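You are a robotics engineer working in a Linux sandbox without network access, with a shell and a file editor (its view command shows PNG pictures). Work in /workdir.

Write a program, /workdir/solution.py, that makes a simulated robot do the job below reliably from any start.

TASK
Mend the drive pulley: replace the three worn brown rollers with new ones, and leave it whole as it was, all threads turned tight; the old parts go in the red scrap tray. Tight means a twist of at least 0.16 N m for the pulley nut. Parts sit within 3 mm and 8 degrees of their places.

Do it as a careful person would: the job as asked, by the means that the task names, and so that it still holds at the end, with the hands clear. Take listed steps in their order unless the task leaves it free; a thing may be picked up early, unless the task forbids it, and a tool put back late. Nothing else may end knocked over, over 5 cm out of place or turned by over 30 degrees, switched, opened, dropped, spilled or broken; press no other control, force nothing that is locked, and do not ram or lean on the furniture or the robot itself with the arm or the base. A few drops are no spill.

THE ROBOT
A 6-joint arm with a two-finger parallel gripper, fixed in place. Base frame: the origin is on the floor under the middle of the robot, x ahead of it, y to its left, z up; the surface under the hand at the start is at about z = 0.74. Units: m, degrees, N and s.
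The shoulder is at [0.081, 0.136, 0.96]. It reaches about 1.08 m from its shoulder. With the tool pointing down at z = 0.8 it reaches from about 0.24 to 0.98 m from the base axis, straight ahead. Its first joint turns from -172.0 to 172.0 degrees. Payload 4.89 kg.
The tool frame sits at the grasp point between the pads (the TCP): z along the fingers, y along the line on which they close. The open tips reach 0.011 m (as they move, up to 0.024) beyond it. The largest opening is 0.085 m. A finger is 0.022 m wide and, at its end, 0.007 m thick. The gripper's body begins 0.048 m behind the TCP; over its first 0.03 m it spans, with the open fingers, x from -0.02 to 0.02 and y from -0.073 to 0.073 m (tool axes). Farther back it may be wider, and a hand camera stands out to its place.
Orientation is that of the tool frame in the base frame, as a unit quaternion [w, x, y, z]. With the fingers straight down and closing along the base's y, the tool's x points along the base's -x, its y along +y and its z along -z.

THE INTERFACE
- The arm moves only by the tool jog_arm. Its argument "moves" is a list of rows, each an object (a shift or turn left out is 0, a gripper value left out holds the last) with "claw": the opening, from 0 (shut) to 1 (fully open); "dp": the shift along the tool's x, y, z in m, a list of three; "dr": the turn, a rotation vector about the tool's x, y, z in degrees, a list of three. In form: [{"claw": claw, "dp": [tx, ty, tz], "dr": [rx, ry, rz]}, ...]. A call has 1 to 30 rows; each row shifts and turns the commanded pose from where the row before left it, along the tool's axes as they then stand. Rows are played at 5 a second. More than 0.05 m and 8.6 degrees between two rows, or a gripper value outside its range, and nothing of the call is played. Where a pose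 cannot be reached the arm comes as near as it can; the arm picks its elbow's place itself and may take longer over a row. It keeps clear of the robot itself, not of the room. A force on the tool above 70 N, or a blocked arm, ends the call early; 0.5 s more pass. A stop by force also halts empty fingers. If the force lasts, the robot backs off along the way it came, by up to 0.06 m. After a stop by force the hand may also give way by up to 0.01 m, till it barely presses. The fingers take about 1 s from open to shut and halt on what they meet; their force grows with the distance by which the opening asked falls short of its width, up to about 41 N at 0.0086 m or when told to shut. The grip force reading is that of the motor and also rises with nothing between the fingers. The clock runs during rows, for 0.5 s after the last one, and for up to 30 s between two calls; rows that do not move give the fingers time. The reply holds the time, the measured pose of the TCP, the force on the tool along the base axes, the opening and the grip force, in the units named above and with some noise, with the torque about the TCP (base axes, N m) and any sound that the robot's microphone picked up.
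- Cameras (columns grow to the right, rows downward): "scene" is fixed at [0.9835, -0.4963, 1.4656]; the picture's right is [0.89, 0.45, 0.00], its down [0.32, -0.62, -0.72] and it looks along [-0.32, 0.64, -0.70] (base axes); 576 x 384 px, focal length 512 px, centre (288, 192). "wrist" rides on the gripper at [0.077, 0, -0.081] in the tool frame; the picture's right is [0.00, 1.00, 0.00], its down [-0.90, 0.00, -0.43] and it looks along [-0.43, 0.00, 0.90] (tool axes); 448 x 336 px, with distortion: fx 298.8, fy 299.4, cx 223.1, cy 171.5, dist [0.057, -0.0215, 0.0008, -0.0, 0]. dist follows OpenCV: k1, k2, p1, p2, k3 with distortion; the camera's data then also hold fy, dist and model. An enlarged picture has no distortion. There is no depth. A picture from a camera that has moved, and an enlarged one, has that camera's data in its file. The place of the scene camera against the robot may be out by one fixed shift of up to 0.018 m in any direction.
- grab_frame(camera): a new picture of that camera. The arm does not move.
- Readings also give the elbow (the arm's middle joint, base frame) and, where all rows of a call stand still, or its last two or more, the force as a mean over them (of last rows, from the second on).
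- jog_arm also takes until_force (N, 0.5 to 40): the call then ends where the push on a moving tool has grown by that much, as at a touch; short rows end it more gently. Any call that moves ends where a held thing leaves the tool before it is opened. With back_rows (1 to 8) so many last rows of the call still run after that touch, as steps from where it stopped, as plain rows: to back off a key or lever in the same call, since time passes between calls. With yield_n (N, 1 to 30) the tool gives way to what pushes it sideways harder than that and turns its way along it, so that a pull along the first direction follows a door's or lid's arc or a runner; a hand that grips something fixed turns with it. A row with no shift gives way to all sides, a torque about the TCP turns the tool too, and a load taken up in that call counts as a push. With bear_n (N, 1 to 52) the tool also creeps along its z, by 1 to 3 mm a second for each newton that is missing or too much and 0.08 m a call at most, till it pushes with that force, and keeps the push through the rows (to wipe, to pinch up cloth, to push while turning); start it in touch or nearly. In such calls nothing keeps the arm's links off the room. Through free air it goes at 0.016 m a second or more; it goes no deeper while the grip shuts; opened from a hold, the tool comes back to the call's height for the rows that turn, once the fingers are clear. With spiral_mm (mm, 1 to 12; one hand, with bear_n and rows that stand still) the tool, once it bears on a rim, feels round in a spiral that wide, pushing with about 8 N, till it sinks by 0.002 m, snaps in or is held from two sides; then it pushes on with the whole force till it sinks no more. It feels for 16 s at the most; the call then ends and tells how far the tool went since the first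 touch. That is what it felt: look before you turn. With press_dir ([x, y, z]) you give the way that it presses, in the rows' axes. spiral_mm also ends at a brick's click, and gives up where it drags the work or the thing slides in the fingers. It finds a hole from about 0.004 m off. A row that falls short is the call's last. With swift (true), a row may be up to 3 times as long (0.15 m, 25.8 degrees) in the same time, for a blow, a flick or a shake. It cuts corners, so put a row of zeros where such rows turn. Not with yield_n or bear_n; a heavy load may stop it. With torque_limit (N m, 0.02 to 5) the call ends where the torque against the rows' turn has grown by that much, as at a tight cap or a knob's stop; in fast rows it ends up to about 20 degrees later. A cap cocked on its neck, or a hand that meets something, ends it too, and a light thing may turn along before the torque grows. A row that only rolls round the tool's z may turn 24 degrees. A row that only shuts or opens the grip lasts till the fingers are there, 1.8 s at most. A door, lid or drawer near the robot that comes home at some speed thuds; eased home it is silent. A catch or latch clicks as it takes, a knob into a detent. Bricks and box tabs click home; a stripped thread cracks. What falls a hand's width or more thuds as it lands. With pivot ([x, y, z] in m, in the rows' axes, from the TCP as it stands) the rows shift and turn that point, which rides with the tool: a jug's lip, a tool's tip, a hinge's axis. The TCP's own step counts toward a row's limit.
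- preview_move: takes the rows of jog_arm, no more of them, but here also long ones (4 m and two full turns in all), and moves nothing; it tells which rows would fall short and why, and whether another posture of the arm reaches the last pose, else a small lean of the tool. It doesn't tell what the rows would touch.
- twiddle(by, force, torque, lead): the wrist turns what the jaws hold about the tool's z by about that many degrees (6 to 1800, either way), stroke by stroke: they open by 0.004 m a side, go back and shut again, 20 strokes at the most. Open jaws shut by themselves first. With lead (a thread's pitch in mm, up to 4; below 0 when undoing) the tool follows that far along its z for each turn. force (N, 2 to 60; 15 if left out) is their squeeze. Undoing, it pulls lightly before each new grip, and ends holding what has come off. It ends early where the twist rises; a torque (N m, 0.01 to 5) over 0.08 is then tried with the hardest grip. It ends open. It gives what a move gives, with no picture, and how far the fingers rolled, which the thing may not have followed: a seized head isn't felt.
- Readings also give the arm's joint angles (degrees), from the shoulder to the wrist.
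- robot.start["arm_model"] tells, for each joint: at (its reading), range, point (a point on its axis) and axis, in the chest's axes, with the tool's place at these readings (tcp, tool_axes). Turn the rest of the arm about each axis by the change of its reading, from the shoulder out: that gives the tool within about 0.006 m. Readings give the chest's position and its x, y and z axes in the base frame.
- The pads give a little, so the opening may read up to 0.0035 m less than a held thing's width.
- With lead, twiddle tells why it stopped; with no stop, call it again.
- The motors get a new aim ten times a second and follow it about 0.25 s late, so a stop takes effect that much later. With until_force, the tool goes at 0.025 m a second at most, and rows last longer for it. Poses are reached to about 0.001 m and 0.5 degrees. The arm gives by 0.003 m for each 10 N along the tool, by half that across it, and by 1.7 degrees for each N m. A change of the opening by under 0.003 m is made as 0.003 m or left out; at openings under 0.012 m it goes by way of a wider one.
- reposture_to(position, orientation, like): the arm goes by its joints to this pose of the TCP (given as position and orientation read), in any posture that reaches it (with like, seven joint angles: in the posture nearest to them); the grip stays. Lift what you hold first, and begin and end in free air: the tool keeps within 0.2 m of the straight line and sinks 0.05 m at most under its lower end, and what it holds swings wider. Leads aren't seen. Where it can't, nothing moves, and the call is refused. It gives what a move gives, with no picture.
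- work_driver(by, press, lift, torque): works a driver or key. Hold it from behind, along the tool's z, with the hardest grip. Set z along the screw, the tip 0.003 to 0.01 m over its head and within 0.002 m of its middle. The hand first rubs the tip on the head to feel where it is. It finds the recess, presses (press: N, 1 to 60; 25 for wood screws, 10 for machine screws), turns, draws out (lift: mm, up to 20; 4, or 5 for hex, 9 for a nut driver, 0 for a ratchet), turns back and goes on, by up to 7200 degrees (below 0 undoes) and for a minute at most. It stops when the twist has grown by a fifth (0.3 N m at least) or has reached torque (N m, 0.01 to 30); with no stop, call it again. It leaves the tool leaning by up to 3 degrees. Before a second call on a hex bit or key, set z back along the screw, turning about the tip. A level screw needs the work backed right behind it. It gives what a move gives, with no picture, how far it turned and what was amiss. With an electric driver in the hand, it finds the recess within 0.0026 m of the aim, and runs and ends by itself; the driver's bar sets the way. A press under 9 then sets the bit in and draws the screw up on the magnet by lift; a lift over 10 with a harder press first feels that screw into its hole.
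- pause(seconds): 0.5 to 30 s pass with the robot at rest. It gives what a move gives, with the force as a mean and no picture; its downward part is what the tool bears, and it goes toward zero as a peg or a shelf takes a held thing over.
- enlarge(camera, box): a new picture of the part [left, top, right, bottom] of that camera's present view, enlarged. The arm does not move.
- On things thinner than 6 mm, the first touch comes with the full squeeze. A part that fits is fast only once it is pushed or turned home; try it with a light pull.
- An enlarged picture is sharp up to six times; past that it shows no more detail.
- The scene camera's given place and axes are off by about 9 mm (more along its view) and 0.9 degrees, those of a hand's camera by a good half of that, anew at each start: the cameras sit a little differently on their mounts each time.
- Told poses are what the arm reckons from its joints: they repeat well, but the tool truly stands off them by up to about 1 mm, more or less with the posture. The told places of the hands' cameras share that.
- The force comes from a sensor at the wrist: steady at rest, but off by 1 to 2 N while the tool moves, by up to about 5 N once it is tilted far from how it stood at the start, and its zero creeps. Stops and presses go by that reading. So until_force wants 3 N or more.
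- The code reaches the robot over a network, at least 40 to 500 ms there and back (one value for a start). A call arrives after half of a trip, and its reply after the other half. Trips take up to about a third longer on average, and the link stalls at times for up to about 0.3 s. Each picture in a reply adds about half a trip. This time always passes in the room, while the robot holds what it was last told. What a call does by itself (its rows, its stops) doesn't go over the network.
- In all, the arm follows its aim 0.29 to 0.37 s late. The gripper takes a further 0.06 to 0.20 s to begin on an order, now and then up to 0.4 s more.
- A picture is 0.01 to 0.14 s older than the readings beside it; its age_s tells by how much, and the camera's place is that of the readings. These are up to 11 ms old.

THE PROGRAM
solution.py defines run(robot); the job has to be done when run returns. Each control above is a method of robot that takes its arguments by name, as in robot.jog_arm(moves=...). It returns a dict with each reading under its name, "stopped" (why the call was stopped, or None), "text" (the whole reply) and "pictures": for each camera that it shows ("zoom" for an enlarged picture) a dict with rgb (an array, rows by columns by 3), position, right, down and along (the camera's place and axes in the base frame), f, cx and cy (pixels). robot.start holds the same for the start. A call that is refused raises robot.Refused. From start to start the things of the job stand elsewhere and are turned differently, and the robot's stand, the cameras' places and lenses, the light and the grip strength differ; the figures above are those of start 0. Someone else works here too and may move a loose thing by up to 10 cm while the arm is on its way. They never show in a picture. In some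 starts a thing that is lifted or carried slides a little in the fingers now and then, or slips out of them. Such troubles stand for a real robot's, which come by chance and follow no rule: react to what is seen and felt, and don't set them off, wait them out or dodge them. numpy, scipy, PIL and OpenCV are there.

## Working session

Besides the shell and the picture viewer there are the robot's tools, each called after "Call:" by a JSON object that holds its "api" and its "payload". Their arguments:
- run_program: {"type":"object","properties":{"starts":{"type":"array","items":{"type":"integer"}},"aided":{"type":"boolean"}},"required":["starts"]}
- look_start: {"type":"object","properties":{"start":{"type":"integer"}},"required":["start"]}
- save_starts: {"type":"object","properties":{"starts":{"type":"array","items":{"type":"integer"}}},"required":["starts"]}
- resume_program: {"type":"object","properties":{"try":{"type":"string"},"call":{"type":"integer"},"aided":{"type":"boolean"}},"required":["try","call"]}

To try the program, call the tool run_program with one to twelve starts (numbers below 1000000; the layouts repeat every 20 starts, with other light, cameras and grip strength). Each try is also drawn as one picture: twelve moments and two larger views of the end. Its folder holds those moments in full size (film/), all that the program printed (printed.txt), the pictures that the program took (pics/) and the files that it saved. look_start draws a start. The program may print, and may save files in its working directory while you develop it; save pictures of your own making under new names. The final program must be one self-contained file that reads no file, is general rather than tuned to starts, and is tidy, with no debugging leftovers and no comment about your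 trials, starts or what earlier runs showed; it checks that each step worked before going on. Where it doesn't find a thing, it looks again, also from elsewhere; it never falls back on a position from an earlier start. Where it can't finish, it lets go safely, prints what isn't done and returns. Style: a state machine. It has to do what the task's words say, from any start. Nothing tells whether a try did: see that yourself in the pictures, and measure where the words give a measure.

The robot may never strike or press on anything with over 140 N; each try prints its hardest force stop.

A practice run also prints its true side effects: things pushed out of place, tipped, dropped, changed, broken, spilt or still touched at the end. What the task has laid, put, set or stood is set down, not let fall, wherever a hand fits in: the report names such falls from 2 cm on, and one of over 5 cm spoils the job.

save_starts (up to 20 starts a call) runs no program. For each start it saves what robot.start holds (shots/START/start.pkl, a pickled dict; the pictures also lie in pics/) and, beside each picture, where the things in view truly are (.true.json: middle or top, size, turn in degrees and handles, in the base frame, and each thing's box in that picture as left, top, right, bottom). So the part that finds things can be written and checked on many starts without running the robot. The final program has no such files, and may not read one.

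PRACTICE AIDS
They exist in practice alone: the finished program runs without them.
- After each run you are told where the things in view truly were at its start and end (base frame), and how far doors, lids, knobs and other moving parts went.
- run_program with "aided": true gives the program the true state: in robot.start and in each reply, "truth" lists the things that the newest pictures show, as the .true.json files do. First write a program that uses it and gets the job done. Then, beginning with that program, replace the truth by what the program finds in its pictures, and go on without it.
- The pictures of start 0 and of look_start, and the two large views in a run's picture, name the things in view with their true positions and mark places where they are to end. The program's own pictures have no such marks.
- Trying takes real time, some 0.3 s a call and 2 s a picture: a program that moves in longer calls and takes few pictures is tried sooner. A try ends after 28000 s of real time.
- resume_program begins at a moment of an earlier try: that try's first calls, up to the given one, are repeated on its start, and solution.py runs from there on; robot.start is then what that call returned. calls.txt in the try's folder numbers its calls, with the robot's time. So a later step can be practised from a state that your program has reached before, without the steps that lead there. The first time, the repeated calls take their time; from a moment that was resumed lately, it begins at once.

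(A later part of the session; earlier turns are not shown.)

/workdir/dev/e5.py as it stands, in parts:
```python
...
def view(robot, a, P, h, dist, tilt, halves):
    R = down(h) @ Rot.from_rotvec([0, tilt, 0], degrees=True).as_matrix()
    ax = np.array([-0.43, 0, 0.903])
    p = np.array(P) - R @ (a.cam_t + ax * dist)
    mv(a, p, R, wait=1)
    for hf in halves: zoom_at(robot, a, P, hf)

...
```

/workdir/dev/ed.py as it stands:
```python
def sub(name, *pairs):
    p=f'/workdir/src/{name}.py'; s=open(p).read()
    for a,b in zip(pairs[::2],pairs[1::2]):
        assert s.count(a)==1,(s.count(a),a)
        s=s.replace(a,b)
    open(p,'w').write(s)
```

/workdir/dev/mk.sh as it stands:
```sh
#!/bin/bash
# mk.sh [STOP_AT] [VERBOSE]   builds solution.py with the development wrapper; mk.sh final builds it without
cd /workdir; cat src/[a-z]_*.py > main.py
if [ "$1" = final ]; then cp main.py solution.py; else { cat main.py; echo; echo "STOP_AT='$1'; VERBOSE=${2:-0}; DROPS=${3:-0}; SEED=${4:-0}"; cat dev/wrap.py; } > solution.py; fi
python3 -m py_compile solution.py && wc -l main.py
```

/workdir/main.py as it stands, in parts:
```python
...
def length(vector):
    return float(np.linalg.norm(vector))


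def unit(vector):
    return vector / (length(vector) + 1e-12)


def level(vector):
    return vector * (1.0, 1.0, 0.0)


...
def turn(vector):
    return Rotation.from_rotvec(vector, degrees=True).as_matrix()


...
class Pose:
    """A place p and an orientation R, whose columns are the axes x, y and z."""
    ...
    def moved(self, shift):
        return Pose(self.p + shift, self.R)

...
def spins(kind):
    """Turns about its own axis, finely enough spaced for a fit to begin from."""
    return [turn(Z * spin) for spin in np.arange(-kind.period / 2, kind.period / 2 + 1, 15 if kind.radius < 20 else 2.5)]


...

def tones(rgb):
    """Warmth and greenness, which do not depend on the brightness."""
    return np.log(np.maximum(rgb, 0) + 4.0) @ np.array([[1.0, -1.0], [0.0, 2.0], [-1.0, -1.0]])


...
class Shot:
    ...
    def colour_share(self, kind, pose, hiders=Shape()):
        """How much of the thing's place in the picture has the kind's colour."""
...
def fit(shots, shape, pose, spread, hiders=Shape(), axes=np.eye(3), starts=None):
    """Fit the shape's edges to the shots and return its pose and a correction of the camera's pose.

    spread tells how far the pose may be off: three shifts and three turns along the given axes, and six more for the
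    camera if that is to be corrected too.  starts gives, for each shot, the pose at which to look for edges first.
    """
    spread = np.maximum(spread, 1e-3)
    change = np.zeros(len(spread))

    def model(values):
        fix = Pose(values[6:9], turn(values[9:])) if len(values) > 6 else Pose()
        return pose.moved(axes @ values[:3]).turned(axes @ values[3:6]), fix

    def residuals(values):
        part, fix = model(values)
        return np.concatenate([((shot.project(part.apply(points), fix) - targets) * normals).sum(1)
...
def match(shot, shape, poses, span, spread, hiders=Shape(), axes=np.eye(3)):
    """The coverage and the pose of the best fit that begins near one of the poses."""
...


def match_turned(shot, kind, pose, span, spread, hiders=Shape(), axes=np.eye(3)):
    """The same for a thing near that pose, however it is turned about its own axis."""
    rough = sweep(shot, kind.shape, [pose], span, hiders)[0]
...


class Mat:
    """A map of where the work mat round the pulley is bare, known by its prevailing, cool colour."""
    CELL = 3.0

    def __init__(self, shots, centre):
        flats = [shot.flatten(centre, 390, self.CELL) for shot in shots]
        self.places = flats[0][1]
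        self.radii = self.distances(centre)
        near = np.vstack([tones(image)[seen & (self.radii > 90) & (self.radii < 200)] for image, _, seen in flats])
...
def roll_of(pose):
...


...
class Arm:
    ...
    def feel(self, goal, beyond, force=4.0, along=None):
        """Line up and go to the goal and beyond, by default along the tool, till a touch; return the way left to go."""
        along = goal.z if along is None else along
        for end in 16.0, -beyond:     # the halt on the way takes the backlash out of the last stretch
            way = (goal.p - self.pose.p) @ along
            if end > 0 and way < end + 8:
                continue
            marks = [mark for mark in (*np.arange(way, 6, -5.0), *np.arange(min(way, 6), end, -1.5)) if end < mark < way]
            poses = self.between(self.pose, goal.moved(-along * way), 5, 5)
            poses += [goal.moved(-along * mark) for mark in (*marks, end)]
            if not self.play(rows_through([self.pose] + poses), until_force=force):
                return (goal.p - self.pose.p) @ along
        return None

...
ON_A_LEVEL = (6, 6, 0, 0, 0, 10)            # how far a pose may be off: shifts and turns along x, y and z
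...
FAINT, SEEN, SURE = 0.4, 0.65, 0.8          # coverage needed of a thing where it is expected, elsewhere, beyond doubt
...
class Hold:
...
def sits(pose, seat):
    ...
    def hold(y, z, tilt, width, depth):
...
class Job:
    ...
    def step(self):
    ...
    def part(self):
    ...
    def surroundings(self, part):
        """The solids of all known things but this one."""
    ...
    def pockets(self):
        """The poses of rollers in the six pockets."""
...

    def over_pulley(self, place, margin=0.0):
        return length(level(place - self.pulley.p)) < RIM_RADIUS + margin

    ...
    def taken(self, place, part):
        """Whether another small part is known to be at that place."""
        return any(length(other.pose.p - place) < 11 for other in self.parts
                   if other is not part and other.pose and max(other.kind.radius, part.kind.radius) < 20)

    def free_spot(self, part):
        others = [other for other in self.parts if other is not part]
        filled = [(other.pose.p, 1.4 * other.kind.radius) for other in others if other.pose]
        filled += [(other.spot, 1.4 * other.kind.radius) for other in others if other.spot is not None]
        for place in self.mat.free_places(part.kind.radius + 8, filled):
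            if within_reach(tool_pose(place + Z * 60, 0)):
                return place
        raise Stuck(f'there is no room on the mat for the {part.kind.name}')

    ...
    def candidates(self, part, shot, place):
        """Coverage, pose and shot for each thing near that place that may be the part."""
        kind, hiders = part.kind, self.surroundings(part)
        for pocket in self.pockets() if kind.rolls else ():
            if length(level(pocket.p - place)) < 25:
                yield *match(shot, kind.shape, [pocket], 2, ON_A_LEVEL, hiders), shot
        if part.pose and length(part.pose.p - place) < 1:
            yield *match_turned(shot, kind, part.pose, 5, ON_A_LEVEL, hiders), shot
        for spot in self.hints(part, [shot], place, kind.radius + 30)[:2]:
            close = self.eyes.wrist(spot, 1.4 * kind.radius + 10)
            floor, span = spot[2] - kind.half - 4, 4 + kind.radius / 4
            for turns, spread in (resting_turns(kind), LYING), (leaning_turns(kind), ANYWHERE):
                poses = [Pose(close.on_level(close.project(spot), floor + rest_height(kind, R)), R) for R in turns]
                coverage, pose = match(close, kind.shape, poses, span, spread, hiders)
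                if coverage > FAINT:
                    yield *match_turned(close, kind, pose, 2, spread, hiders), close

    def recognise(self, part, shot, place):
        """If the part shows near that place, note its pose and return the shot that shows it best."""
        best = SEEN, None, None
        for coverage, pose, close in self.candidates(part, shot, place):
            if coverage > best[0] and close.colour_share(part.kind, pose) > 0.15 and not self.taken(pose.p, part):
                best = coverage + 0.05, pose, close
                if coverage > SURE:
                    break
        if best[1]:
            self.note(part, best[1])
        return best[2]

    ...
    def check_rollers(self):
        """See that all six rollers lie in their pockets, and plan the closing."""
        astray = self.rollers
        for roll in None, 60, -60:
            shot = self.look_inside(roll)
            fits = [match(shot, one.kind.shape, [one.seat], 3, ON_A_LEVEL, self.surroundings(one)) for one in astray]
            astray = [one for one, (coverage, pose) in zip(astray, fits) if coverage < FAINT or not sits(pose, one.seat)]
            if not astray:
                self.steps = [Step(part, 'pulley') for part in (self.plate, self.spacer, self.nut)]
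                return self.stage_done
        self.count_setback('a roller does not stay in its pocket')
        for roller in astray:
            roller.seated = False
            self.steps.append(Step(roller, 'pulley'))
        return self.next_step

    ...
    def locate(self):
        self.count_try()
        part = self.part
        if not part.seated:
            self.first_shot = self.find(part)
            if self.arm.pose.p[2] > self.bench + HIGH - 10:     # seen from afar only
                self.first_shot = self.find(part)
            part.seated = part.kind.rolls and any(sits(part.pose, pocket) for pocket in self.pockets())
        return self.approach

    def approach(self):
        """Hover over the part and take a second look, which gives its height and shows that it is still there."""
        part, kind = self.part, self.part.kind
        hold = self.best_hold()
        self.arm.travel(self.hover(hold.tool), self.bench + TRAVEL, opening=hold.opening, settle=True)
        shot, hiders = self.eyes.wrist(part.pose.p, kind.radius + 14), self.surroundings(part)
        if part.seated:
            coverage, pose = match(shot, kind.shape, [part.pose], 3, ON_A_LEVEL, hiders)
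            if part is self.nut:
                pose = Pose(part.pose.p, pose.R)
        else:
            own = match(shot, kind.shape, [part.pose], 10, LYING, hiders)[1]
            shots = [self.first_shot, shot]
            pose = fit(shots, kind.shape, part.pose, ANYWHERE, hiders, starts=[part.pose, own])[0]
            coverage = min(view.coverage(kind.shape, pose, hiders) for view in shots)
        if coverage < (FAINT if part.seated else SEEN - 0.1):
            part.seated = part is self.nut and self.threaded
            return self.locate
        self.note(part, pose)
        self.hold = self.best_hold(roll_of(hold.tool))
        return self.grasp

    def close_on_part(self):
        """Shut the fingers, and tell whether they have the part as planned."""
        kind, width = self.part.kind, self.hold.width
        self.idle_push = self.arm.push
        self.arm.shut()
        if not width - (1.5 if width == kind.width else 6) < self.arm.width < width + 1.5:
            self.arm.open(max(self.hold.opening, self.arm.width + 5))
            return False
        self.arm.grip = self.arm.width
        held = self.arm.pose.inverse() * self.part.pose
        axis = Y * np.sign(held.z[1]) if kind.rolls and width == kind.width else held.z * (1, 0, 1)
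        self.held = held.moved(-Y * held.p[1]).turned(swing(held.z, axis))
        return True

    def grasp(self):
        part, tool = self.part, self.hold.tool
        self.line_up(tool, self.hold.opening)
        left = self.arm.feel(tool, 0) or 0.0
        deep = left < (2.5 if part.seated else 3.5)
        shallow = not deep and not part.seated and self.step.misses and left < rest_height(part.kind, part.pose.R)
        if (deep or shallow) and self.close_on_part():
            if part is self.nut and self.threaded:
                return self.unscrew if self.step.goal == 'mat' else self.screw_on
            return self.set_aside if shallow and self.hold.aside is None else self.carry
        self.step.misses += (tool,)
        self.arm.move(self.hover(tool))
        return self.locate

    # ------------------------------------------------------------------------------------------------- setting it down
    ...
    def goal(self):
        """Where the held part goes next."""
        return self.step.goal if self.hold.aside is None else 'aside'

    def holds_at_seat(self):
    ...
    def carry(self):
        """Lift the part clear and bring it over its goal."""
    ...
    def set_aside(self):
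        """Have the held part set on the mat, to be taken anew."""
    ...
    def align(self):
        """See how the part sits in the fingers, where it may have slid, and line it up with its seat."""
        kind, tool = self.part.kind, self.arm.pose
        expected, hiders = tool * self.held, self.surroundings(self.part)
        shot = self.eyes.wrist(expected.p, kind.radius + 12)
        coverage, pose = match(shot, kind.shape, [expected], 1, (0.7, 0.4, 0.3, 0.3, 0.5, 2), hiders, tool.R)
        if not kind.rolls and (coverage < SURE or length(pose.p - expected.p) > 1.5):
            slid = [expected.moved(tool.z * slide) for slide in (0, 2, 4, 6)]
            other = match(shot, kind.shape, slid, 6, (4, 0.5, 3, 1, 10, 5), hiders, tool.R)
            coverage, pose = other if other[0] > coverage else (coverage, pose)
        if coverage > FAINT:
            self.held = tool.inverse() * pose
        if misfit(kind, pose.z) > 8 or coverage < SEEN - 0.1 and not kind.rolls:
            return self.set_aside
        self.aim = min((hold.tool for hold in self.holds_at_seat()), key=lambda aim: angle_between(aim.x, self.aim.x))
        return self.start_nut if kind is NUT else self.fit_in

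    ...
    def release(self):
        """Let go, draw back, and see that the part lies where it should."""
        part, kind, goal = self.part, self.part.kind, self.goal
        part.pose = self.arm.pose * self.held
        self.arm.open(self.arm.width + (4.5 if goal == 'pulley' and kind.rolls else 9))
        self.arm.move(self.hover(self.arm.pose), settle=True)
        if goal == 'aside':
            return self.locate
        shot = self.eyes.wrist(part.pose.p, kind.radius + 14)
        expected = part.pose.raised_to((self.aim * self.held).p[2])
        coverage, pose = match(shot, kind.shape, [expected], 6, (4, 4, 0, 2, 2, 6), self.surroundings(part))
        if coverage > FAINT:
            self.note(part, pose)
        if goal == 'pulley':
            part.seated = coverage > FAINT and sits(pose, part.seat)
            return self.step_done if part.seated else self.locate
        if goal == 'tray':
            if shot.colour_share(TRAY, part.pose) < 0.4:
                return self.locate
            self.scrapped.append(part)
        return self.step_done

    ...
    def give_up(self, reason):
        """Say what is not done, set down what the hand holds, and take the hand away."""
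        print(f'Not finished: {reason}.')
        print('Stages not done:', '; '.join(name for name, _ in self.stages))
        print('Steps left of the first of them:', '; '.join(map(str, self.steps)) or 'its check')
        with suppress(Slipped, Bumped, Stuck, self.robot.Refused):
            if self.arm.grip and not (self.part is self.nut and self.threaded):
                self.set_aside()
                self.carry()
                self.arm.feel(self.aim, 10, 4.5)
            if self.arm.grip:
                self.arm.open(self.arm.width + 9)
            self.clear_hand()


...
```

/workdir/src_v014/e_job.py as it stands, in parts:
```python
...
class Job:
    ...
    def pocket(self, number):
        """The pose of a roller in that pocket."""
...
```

```bash
cd /workdir && cp -r src src_v025 && cd dev && python3 - <<'E'
from ed import sub
sub('c_vision',
'''class Mat:''','''def match_known(shot, kind, pose, span, spread, hiders):
    """The same for a part that is expected at that pose; the coverage is 0 if what lies there has another colour."""
    coverage, pose = match(shot, kind.shape, [pose], span, spread, hiders)
    return coverage * (shot.colour_share(kind, pose) > TINGE), pose


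class Mat:''',
'''def tones(rgb):''','''TINGE = 0.15    # the least share of a thing's place in a picture that has to show its colour


def tones(rgb):''')
sub('e_job',
'''        if not kind.rolls and (coverage < SURE or length(pose.p - expected.p) > 1.5):
            slid = [expected.moved(tool.z * slide) for slide in (0, 2, 4, 6)]
            other = match(shot, kind.shape, slid, 6, (4, 0.5, 3, 1, 10, 5), hiders, tool.R)
            coverage, pose = other if other[0] > coverage else (coverage, pose)
''','''        for slide in () if kind.rolls else (0, 3, 6):
            other = match_turned(shot, kind, expected.moved(tool.z * slide), 6, (4, 0.5, 3, 1, 10, 5), hiders, tool.R)
            if other[0] > coverage + 0.04:
                coverage, pose = other
''',
'''        return any(length(other.pose.p - place) < 11 for other in self.parts
                   if other is not part and other.pose and max(other.kind.radius, part.kind.radius) < 20)
''','''        others = [other for other in self.parts
                  if other is not part and other.pose and max(other.kind.radius, part.kind.radius) < 20]
        return any(length((other.pose.p - place) * (1, 1, other.kind is not part.kind)) < 11 for other in others)
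''',
'''        for pocket in self.pockets() if kind.rolls else ():
            if length(level(pocket.p - place)) < 25:
                yield *match(shot, kind.shape, [pocket], 2, ON_A_LEVEL, hiders), shot
''','',
'''            floor, span = spot[2] - kind.half - 4, 4 + kind.radius / 4
''','''            for pocket in self.pockets() if kind.rolls else ():
                if length(level(pocket.p - spot)) < 10:
                    yield *match(close, kind.shape, [pocket], 2, ON_A_LEVEL, hiders), close
            floor, span = spot[2] - kind.half - 4, 4 + kind.radius / 4
''',
'close.colour_share(part.kind, pose) > 0.15','close.colour_share(part.kind, pose) > TINGE',
'''    def over_pulley(self, place, margin=0.0):''','''    def in_pocket(self, pose):
        return any(sits(pose, pocket) for pocket in self.pockets())

    def over_pulley(self, place, margin=0.0):''',
'''part.kind.rolls and any(sits(part.pose, pocket) for pocket in self.pockets())''','''part.kind.rolls and self.in_pocket(part.pose)''',
'''fits = [match(shot, one.kind.shape, [one.seat], 3, ON_A_LEVEL, self.surroundings(one)) for one in astray]''',
'''fits = [match_known(shot, one.kind, one.seat, 3, ON_A_LEVEL, self.surroundings(one)) for one in astray]''',
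'''            coverage, pose = match(shot, kind.shape, [part.pose], 3, ON_A_LEVEL, hiders)
            if part is self.nut:
                pose = Pose(part.pose.p, pose.R)
        else:''','''            coverage, pose = match_known(shot, kind, part.pose, 3, ON_A_LEVEL, hiders)
            if part is self.nut:
                pose = Pose(part.pose.p, pose.R)
            there = coverage > FAINT and (not kind.rolls or self.in_pocket(pose))
        else:''',
'''            coverage = min(view.coverage(kind.shape, pose, hiders) for view in shots)
        if coverage < (FAINT if part.seated else SEEN - 0.1):
''','''            there = min(view.coverage(kind.shape, pose, hiders) for view in shots) > SEEN - 0.1
        if not there:
''',
'''        self.step.misses += (tool,)
''','''        self.step.misses += (tool,)
        if part.kind.rolls and len(self.step.misses) > 1:
            part.seated = False
''',
'''match(shot, kind.shape, [expected], 6, (4, 4, 0, 2, 2, 6), self.surroundings(part))''','''match_known(shot, kind, expected, 6, (4, 4, 0, 2, 2, 6), self.surroundings(part))''',
'''        return self.step.goal if self.hold.aside is None else 'aside'
''','''        return self.step.goal if self.hold.aside is None or self.step.goal == 'tray' else 'aside'
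''',
'''                self.set_aside()
                self.carry()
''','''                self.step.goal = 'mat'
                self.carry()
''',
'''        if not width - (1.5 if width == kind.width else 6) < self.arm.width < width + 1.5:
''','''        under, over = (1.5, 1.5) if width == kind.width else (6, 3)
        if not width - under < self.arm.width < width + over:
''')
E
cd .. && dev/mk.sh none 1 && python3 -m pyflakes main.py; awk 'length>120{print FILENAME": "FNR": "length}' main.py
```

```text
1542 main.py
main.py: 136: 122
main.py: 283: 121
main.py: 508: 122
main.py: 523: 121
main.py: 748: 121
main.py: 1127: 121
main.py: 1174: 125
main.py: 1353: 121
python3.13: No module named pyflakes
```

```bash
cd /workdir && for n in 136 283 508 523 748 1127 1174 1353; do sed -n "$((n-1)),$((n+1))p" main.py; echo ---; done
```

```text
                for side in (-1, 1):
                    offset = radius * (cosine * unit(out) + side * math.sqrt(1 - cosine ** 2) * np.cross(axis, unit(out)))
                    drawing += line(a + offset, b + offset)
---
    """Turns about its own axis, finely enough spaced for a fit to begin from."""
    return [turn(Z * spin) for spin in np.arange(-kind.period / 2, kind.period / 2 + 1, 15 if kind.radius < 20 else 2.5)]

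---
            weighted = slopes.T * weights / 2.0 ** 2
            step = np.linalg.solve(weighted @ slopes + np.diag(spread ** -2.0), -weighted @ errors - change / spread ** 2)
            weights = 1 / (1 + ((errors + slopes @ step) / (0.35 * reach)) ** 2)
---
    rough = sweep(shot, kind.shape, [pose], span, hiders)[0]
    return match(shot, kind.shape, [Pose(rough.p, rough.R @ R) for R in spins(kind)], min(span, 4), spread, hiders, axes)

---
                continue
            marks = [mark for mark in (*np.arange(way, 6, -5.0), *np.arange(min(way, 6), end, -1.5)) if end < mark < way]
            poses = self.between(self.pose, goal.moved(-along * way), 5, 5)
---
            fits = [match_known(shot, one.kind, one.seat, 3, ON_A_LEVEL, self.surroundings(one)) for one in astray]
            astray = [one for one, (coverage, pose) in zip(astray, fits) if coverage < FAINT or not sits(pose, one.seat)]
            if not astray:
---
        holds = [hold for hold in holds if abs(roll_of(hold.tool)) < ROLL_LIMIT and within_reach(hold.tool)]
        for cost, hold in sorted(((hold.cost + abs(roll_of(hold.tool) - roll), hold) for hold in holds), key=lambda c: c[0]):
            if cost < lowest:
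---
    def feel_for_seat(self, aim, beyond, slack, force):
        """Lower the held part straight down, shifting it a little wherever it lands early; tell whether it got there."""
        for x, y in (0, 0), (0, 1), (0, -1), (1, 0), (-1, 0), (2, 0), (-2, 0):
---
```

```bash
cd /workdir/dev && python3 - <<'E'
from ed import sub
sub('a_geometry',
'''                for side in (-1, 1):
                    offset = radius * (cosine * unit(out) + side * math.sqrt(1 - cosine ** 2) * np.cross(axis, unit(out)))
''','''                across = math.sqrt(1 - cosine ** 2) * np.cross(axis, unit(out))
                for side in (-1, 1):
                    offset = radius * (cosine * unit(out) + side * across)
''')
sub('b_parts',
'''    return [turn(Z * spin) for spin in np.arange(-kind.period / 2, kind.period / 2 + 1, 15 if kind.radius < 20 else 2.5)]
''','''    step = 15 if kind.radius < 20 else 2.5
    return [turn(Z * spin) for spin in np.arange(-kind.period / 2, kind.period / 2 + 1, step)]
''')
sub('c_vision',
'''            step = np.linalg.solve(weighted @ slopes + np.diag(spread ** -2.0), -weighted @ errors - change / spread ** 2)
''','''            step = -np.linalg.solve(weighted @ slopes + np.diag(prior), weighted @ errors + prior * change)
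''',
'''    spread = np.maximum(spread, 1e-3)
''','''    prior = np.maximum(spread, 1e-3) ** -2.0
''',
'''    return match(shot, kind.shape, [Pose(rough.p, rough.R @ R) for R in spins(kind)], min(span, 4), spread, hiders, axes)
''','''    poses = [Pose(rough.p, rough.R @ R) for R in spins(kind)]
    return match(shot, kind.shape, poses, min(span, 4), spread, hiders, axes)
''')
sub('d_robot',
'''            marks = [mark for mark in (*np.arange(way, 6, -5.0), *np.arange(min(way, 6), end, -1.5)) if end < mark < way]
''','''            marks = [*np.arange(way, 6, -5.0), *np.arange(min(way, 6), end, -1.5)]
            marks = [mark for mark in marks if end < mark < way] + [end]
''',
'''for mark in (*marks, end)]''','''for mark in marks]''')
sub('e_job',
'''            astray = [one for one, (coverage, pose) in zip(astray, fits) if coverage < FAINT or not sits(pose, one.seat)]
''','''            astray = [one for one, (coverage, pose) in zip(astray, fits)
                      if coverage < FAINT or not sits(pose, one.seat)]
''',
'''        for cost, hold in sorted(((hold.cost + abs(roll_of(hold.tool) - roll), hold) for hold in holds), key=lambda c: c[0]):
''','''        costs = [hold.cost + abs(roll_of(hold.tool) - roll) for hold in holds]
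        for cost, hold in sorted(zip(costs, holds), key=lambda pair: pair[0]):
''',
'''"""Lower the held part straight down, shifting it a little wherever it lands early; tell whether it got there."""''',
'''"""Lower the held part straight down, shifting it a little where it lands early; tell whether it got there."""''')
E
cd .. && dev/mk.sh none 1; awk 'length>120{print FILENAME": "FNR": "length}' main.py
```

```text
1548 main.py
```

Call:
{"api": "run_program", "payload": {"starts": [100,101,102,103,104,105,106,107,108,109], "aided": true}}

```text
start 100: the program ran to its end; ended at 597 s after 315 calls; force stops 0; side effects: none; picture: runs/026_start100/film.png
truly, at the start (base frame, m): new blue roller middle [0.526, 0.21, 0.756], turned -140.0 degrees; new blue roller middle [0.554, 0.176, 0.756], turned -140.0 degrees; new blue roller middle [0.582, 0.142, 0.756], turned -140.0 degrees; ramp plate middle [0.647, 0.053, 0.804], turned -45.0 degrees; spacer ring middle [0.647, 0.053, 0.817], turned -45.0 degrees; pulley nut middle [0.647, 0.053, 0.829], turned -45.0 degrees; red scrap tray top [0.77, -0.112, 0.744], turned -29.0 degrees; brass thumb nut middle [0.477, 0.34, 0.764], turned -45.0 degrees; brass thumb nut middle [0.442, 0.375, 0.764], turned -45.0 degrees; brass thumb nut middle [0.407, 0.411, 0.764], turned -45.0 degrees; roller board middle [0.623, 0.233, 0.745], turned -50.0 degrees; yellow air inlet middle [0.538, 0.411, 0.766], turned -45.0 degrees; brass thumb nut middle [0.442, 0.446, 0.764], turned -45.0 degrees; pressure gauge middle [0.496, 0.453, 0.77], turned -45.0 degrees; nut board middle [0.473, 0.408, 0.748], turned -45.0 degrees
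truly, at the end (base frame, m): ramp plate middle [0.647, 0.053, 0.804], turned -45.0 degrees; spacer ring middle [0.646, 0.053, 0.817], turned -31.0 degrees; pulley nut middle [0.647, 0.053, 0.829], turned 114.0 degrees; worn brown roller middle [0.736, -0.112, 0.754], turned -30.0 degrees; worn brown roller middle [0.748, -0.079, 0.754], turned -30.0 degrees; worn brown roller middle [0.78, -0.098, 0.754], turned 150.0 degrees; red scrap tray top [0.77, -0.112, 0.744], turned -29.0 degrees; red scrap tray middle [0.77, -0.112, 0.754], turned -29.0 degrees
Done: the worn rollers are in the tray, the new ones are in, and the pulley nut is tight.
END t 597.0 bench 739.92 calls 315

start 101: the program ran to its end; ended at 583 s after 346 calls; force stops 0; side effects: none; picture: runs/026_start101/film.png
truly, at the start (base frame, m): new blue roller middle [0.751, -0.333, 0.756], turned 180.0 degrees; new blue roller middle [0.751, -0.377, 0.756], turned 180.0 degrees; new blue roller middle [0.751, -0.421, 0.756], turned 180.0 degrees; white roller middle [0.618, -0.536, 0.786], turned -150.0 degrees; ramp plate middle [0.645, -0.52, 0.804], turned -90.0 degrees; spacer ring middle [0.645, -0.52, 0.817], turned -90.0 degrees; pulley nut middle [0.645, -0.52, 0.829], turned -90.0 degrees; worn brown roller middle [0.645, -0.551, 0.786], turned -90.0 degrees; red scrap tray top [0.737, -0.659, 0.744], turned -90.0 degrees
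truly, at the end (base frame, m): new blue roller middle [0.645, -0.551, 0.786], turned 90.0 degrees; white roller middle [0.617, -0.535, 0.786], turned -150.0 degrees; ramp plate middle [0.644, -0.52, 0.804], turned -90.0 degrees; spacer ring middle [0.644, -0.519, 0.817], turned -91.0 degrees; pulley nut middle [0.645, -0.52, 0.829], turned 71.0 degrees; worn brown roller middle [0.758, -0.628, 0.754], turned -30.0 degrees; worn brown roller middle [0.72, -0.626, 0.754], turned -60.0 degrees; worn brown roller middle [0.722, -0.662, 0.754], turned 120.0 degrees; red scrap tray top [0.738, -0.66, 0.744], turned -90.0 degrees; red scrap tray middle [0.738, -0.66, 0.754], turned -90.0 degrees; roller board middle [0.841, -0.378, 0.745], turned -90.0 degrees; drive pulley leaflet middle [1.092, -0.523, 0.873], turned -94.0 degrees
135s c73 AFTER_SLIP pulley nut to the mat w 0.0 z 817.1 roll 7 F 0.0 T 0.01
Done: the worn rollers are in the tray, the new ones are in, and the pulley nut is tight.
END t 583.3 bench 739.42 calls 346

start 102: the program ran to its end; ended at 799 s after 417 calls; force stops 0; side effects: none; picture: runs/026_start102/film.png
truly, at the start (base frame, m): new blue roller middle [0.557, -0.354, 0.756], turned -176.0 degrees; new blue roller middle [0.56, -0.398, 0.756], turned -176.0 degrees; new blue roller middle [0.563, -0.442, 0.756], turned -176.0 degrees; ramp plate middle [0.545, -0.57, 0.804], turned -90.0 degrees; spacer ring middle [0.545, -0.57, 0.817], turned -90.0 degrees; pulley nut middle [0.545, -0.57, 0.829], turned -90.0 degrees; red scrap tray top [0.596, -0.742, 0.744], turned -117.0 degrees
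truly, at the end (base frame, m): ramp plate middle [0.545, -0.57, 0.804], turned -90.0 degrees; spacer ring middle [0.545, -0.569, 0.817], turned -90.0 degrees; pulley nut middle [0.545, -0.57, 0.829], turned 70.0 degrees; worn brown roller middle [0.566, -0.762, 0.754], turned -90.0 degrees; worn brown roller middle [0.595, -0.705, 0.754], turned -60.0 degrees; worn brown roller middle [0.581, -0.735, 0.754], turned 90.0 degrees; red scrap tray top [0.596, -0.742, 0.744], turned -117.0 degrees; red scrap tray middle [0.596, -0.742, 0.754], turned -117.0 degrees; roller board middle [0.649, -0.391, 0.745], turned -86.0 degrees
194s c98 AFTER_SLIP ramp plate to the mat w 0.0 z 877.5 roll 0 F 0.5 T -0.01
345s c177 AFTER_SLIP new roller to the pulley w 0.0 z 876.5 roll -80 F 0.4 T -0.02
452s c237 AFTER_SLIP new roller to the pulley w 0.0 z 875.8 roll 0 F -0.1 T -0.02
Done: the worn rollers are in the tray, the new ones are in, and the pulley nut is tight.
END t 799.4 bench 739.82 calls 417

start 103: the program ran to its end; ended at 616 s after 322 calls; force stops 0; side effects: none; picture: runs/026_start103/film.png
truly, at the start (base frame, m): new blue roller middle [0.591, -0.255, 0.756], turned -180.0 degrees; new blue roller middle [0.591, -0.299, 0.756], turned -180.0 degrees; new blue roller middle [0.591, -0.343, 0.756], turned -180.0 degrees; ramp plate middle [0.495, -0.42, 0.804], turned -90.0 degrees; spacer ring middle [0.495, -0.42, 0.817], turned -90.0 degrees; pulley nut middle [0.495, -0.42, 0.829], turned -90.0 degrees; red scrap tray top [0.541, -0.564, 0.744], turned -74.0 degrees; pressure gauge middle [0.671, -0.03, 0.77], turned -90.0 degrees; brass thumb nut middle [0.628, 0.003, 0.764], turned -90.0 degrees; brass thumb nut middle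 [0.578, 0.003, 0.764], turned -90.0 degrees; brass thumb nut middle [0.578, -0.047, 0.764], turned -90.0 degrees; nut board middle [0.623, -0.046, 0.748], turned -90.0 degrees; brass thumb nut middle [0.578, -0.097, 0.764], turned -90.0 degrees; yellow air inlet middle [0.671, -0.09, 0.766], turned -90.0 degrees; blue test plate middle [0.773, -0.043, 0.754], turned -90.0 degrees; small lapped valve middle [0.624, 0.335, 0.78], turned -90.0 degrees
truly, at the end (base frame, m): ramp plate middle [0.495, -0.421, 0.804], turned -90.0 degrees; spacer ring middle [0.495, -0.42, 0.817], turned -91.0 degrees; pulley nut middle [0.495, -0.42, 0.829], turned 72.0 degrees; worn brown roller middle [0.522, -0.569, 0.754], turned -60.0 degrees; worn brown roller middle [0.514, -0.538, 0.754], turned -60.0 degrees; worn brown roller middle [0.548, -0.527, 0.754], turned 120.0 degrees; red scrap tray top [0.541, -0.564, 0.744], turned -74.0 degrees; red scrap tray middle [0.541, -0.564, 0.754], turned -74.0 degrees; roller board middle [0.681, -0.299, 0.745], turned -90.0 degrees; drive pulley leaflet middle [0.945, -0.485, 0.873], turned -88.0 degrees
314s c165 AFTER_SLIP new roller to the pulley w 0.0 z 851.3 roll -39 F -0.1 T -0.01
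426s c231 AFTER_SLIP ramp plate to the pulley w 0.0 z 877.9 roll 13 F -0.4 T -0.01
Done: the worn rollers are in the tray, the new ones are in, and the pulley nut is tight.
END t 616.3 bench 740.42 calls 322

start 104: the program ran to its end; ended at 586 s after 306 calls; force stops 0; side effects: none; picture: runs/026_start104/film.png
truly, at the start (base frame, m): new blue roller middle [0.708, -0.349, 0.756], turned 149.0 degrees; new blue roller middle [0.685, -0.386, 0.756], turned 149.0 degrees; new blue roller middle [0.662, -0.424, 0.756], turned 149.0 degrees; ramp plate middle [0.645, -0.57, 0.804], turned -90.0 degrees; spacer ring middle [0.645, -0.57, 0.817], turned -90.0 degrees; pulley nut middle [0.645, -0.57, 0.829], turned -90.0 degrees; red scrap tray top [0.617, -0.768, 0.744], turned -68.0 degrees
truly, at the end (base frame, m): ramp plate middle [0.645, -0.569, 0.804], turned -90.0 degrees; spacer ring middle [0.645, -0.569, 0.817], turned -92.0 degrees; pulley nut middle [0.645, -0.57, 0.829], turned 71.0 degrees; worn brown roller middle [0.615, -0.809, 0.754], turned -60.0 degrees; worn brown roller middle [0.591, -0.746, 0.754], turned -60.0 degrees; worn brown roller middle [0.625, -0.735, 0.754], turned 120.0 degrees; red scrap tray top [0.617, -0.768, 0.744], turned -68.0 degrees; red scrap tray middle [0.617, -0.768, 0.754], turned -68.0 degrees; roller board middle [0.762, -0.433, 0.745], turned -121.0 degrees
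Done: the worn rollers are in the tray, the new ones are in, and the pulley nut is tight.
END t 585.4 bench 740.52 calls 306

start 105: the program ran to its end; ended at 552 s after 301 calls; force stops 0; side effects: none; picture: runs/026_start105/film.png
truly, at the start (base frame, m): new blue roller middle [0.568, -0.173, 0.756], turned 163.0 degrees; new blue roller middle [0.555, -0.216, 0.756], turned 163.0 degrees; new blue roller middle [0.542, -0.258, 0.756], turned 163.0 degrees; ramp plate middle [0.545, -0.37, 0.804], turned -90.0 degrees; spacer ring middle [0.545, -0.37, 0.817], turned -90.0 degrees; pulley nut middle [0.545, -0.37, 0.829], turned -90.0 degrees; red scrap tray top [0.478, -0.52, 0.744], turned -54.0 degrees; red scrap tray middle [0.478, -0.52, 0.754], turned -54.0 degrees
truly, at the end (base frame, m): ramp plate middle [0.545, -0.37, 0.804], turned -91.0 degrees; spacer ring middle [0.545, -0.369, 0.817], turned -92.0 degrees; pulley nut middle [0.545, -0.37, 0.829], turned 72.0 degrees; worn brown roller middle [0.463, -0.53, 0.754], turned -60.0 degrees; worn brown roller middle [0.444, -0.503, 0.754], turned -60.0 degrees; worn brown roller middle [0.475, -0.485, 0.754], turned 120.0 degrees; red scrap tray top [0.478, -0.52, 0.744], turned -54.0 degrees; red scrap tray middle [0.478, -0.52, 0.754], turned -54.0 degrees; roller board middle [0.641, -0.242, 0.745], turned -107.0 degrees
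Done: the worn rollers are in the tray, the new ones are in, and the pulley nut is tight.
END t 551.8 bench 740.02 calls 301

start 106: the program ran to its end; ended at 1319 s after 663 calls; force stops 0; side effects: none; picture: runs/026_start106/film.png
truly, at the start (base frame, m): new blue roller middle [0.753, -0.405, 0.756], turned -170.0 degrees; new blue roller middle [0.76, -0.448, 0.756], turned -170.0 degrees; new blue roller middle [0.768, -0.491, 0.756], turned -170.0 degrees; white roller middle [0.618, -0.535, 0.786], turned -150.0 degrees; ramp plate middle [0.645, -0.52, 0.804], turned -90.0 degrees; spacer ring middle [0.645, -0.52, 0.817], turned -90.0 degrees; pulley nut middle [0.645, -0.52, 0.829], turned -90.0 degrees; worn brown roller middle [0.645, -0.551, 0.786], turned -90.0 degrees; worn brown roller middle [0.618, -0.504, 0.786], turned 150.0 degrees; red scrap tray top [0.594, -0.358, 0.744], turned -59.0 degrees
truly, at the end (base frame, m): new blue roller middle [0.645, -0.551, 0.786], turned 90.0 degrees; white roller middle [0.618, -0.536, 0.786], turned -149.0 degrees; ramp plate middle [0.644, -0.519, 0.804], turned -90.0 degrees; spacer ring middle [0.644, -0.519, 0.817], turned -91.0 degrees; pulley nut middle [0.575, -0.616, 0.746], turned -30.0 degrees; worn brown roller middle [0.58, -0.372, 0.754], turned -60.0 degrees; worn brown roller middle [0.563, -0.338, 0.754], turned -60.0 degrees; worn brown roller middle [0.597, -0.324, 0.754], turned 150.0 degrees; red scrap tray top [0.594, -0.358, 0.744], turned -59.0 degrees; red scrap tray middle [0.594, -0.358, 0.754], turned -59.0 degrees; roller board middle [0.849, -0.433, 0.745], turned -80.0 degrees
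411s c234 AFTER_SLIP ramp plate to the pulley w 0.0 z 867.9 roll -6 F -0.8 T 0.0
491s c285 SET_ASIDE spacer ring to the pulley w 21.9 z 850.7 roll 8 F -1.3 T 0.02
542s c317 SET_ASIDE spacer ring to the pulley w 21.9 z 839.5 roll 8 F -2.0 T 0.02
671s c382 SET_ASIDE pulley nut to the pulley w 18.9 z 873.0 roll -112 F -0.3 T 0.0
760s c420 SET_ASIDE pulley nut to the pulley w 18.9 z 872.7 roll -111 F -0.1 T 0.02
848s c458 SET_ASIDE pulley nut to the pulley w 18.9 z 873.5 roll -111 F -0.7 T 0.01
942s c500 SET_ASIDE pulley nut to the pulley w 18.9 z 872.8 roll -111 F -0.6 T 0.03
1042s c542 SET_ASIDE pulley nut to the pulley w 18.9 z 872.7 roll -111 F -1.1 T 0.02
1130s c580 SET_ASIDE pulley nut to the pulley w 18.9 z 872.9 roll -111 F -0.5 T -0.04
1218s c618 SET_ASIDE pulley nut to the pulley w 18.9 z 872.7 roll -111 F -0.9 T 0.0
1305s c656 SET_ASIDE pulley nut to the pulley w 18.9 z 873.0 roll -111 F -0.6 T -0.02
Not finished: too many tries at bringing the pulley nut to the pulley.
END t 1319.2 bench 740.12 calls 663

start 107: the program ran to its end; ended at 586 s after 328 calls; force stops 0; side effects: none; picture: runs/026_start107/film.png
truly, at the start (base frame, m): new blue roller middle [0.539, -0.279, 0.756], turned 176.0 degrees; new blue roller middle [0.536, -0.323, 0.756], turned 176.0 degrees; new blue roller middle [0.534, -0.367, 0.756], turned 176.0 degrees; ramp plate middle [0.545, -0.52, 0.804], turned -90.0 degrees; spacer ring middle [0.545, -0.52, 0.817], turned -90.0 degrees; pulley nut middle [0.545, -0.52, 0.829], turned -90.0 degrees; red scrap tray top [0.499, -0.714, 0.744], turned -97.0 degrees; red scrap tray middle [0.499, -0.714, 0.754], turned -97.0 degrees; roller board middle [0.626, -0.329, 0.745], turned -94.0 degrees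; brass thumb nut middle [0.628, -0.197, 0.764], turned -90.0 degrees
truly, at the end (base frame, m): ramp plate middle [0.545, -0.519, 0.804], turned -90.0 degrees; spacer ring middle [0.545, -0.519, 0.817], turned -90.0 degrees; pulley nut middle [0.545, -0.52, 0.829], turned 69.0 degrees; worn brown roller middle [0.484, -0.715, 0.754], turned -60.0 degrees; worn brown roller middle [0.467, -0.744, 0.754], turned 58.0 degrees; worn brown roller middle [0.524, -0.687, 0.754], turned 120.0 degrees; red scrap tray top [0.499, -0.714, 0.744], turned -97.0 degrees; red scrap tray middle [0.499, -0.714, 0.754], turned -97.0 degrees
Done: the worn rollers are in the tray, the new ones are in, and the pulley nut is tight.
END t 586.4 bench 740.02 calls 328

start 108: the program ran to its end; ended at 313 s after 160 calls; force stops 0; side effects: none; picture: runs/026_start108/film.png
truly, at the start (base frame, m): new blue roller middle [0.525, -0.357, 0.756], turned 150.0 degrees; new blue roller middle [0.503, -0.395, 0.756], turned 150.0 degrees; new blue roller middle [0.481, -0.433, 0.756], turned 150.0 degrees; ramp plate middle [0.495, -0.57, 0.804], turned -90.0 degrees; spacer ring middle [0.495, -0.57, 0.817], turned -90.0 degrees; pulley nut middle [0.495, -0.57, 0.829], turned -90.0 degrees; red scrap tray top [0.561, -0.747, 0.744], turned -89.0 degrees
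truly, at the end (base frame, m): new blue roller middle [0.525, -0.357, 0.756], turned 150.0 degrees; new blue roller middle [0.503, -0.395, 0.756], turned 150.0 degrees; new blue roller middle [0.481, -0.433, 0.756], turned 150.0 degrees; ramp plate middle [0.494, -0.57, 0.804], turned -90.0 degrees; spacer ring middle [0.446, -0.708, 0.746], turned 177.0 degrees; pulley nut middle [0.429, -0.467, 0.746], turned -30.0 degrees; red scrap tray top [0.561, -0.747, 0.744], turned -89.0 degrees; red scrap tray middle [0.561, -0.747, 0.754], turned -89.0 degrees; roller board middle [0.581, -0.44, 0.745], turned -120.0 degrees
192s c92 AFTER_SLIP spacer ring to the mat w 0.0 z 872.1 roll -11 F -0.2 T -0.02
Not finished: too many tries at bringing the spacer ring to the mat.
END t 312.5 bench 740.12 calls 160

start 109: the program ran to its end; ended at 578 s after 305 calls; force stops 0; side effects: none; picture: runs/026_start109/film.png
truly, at the start (base frame, m): new blue roller middle [0.786, -0.233, 0.756], turned 152.0 degrees; new blue roller middle [0.765, -0.272, 0.756], turned 152.0 degrees; new blue roller middle [0.745, -0.311, 0.756], turned 152.0 degrees; ramp plate middle [0.645, -0.47, 0.804], turned -90.0 degrees; spacer ring middle [0.645, -0.47, 0.817], turned -90.0 degrees; pulley nut middle [0.645, -0.47, 0.829], turned -90.0 degrees; worn brown roller middle [0.618, -0.454, 0.786], turned 150.0 degrees; red scrap tray top [0.643, -0.641, 0.744], turned -66.0 degrees
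truly, at the end (base frame, m): ramp plate middle [0.645, -0.47, 0.804], turned -91.0 degrees; pulley nut middle [0.645, -0.47, 0.829], turned 71.0 degrees; worn brown roller middle [0.626, -0.647, 0.754], turned -60.0 degrees; worn brown roller middle [0.613, -0.617, 0.754], turned -60.0 degrees; worn brown roller middle [0.648, -0.606, 0.754], turned 120.0 degrees; red scrap tray top [0.643, -0.641, 0.744], turned -66.0 degrees; red scrap tray middle [0.643, -0.641, 0.754], turned -66.0 degrees; roller board middle [0.845, -0.314, 0.745], turned -118.0 degrees
Done: the worn rollers are in the tray, the new ones are in, and the pulley nut is tight.
END t 578.0 bench 739.72 calls 305
```

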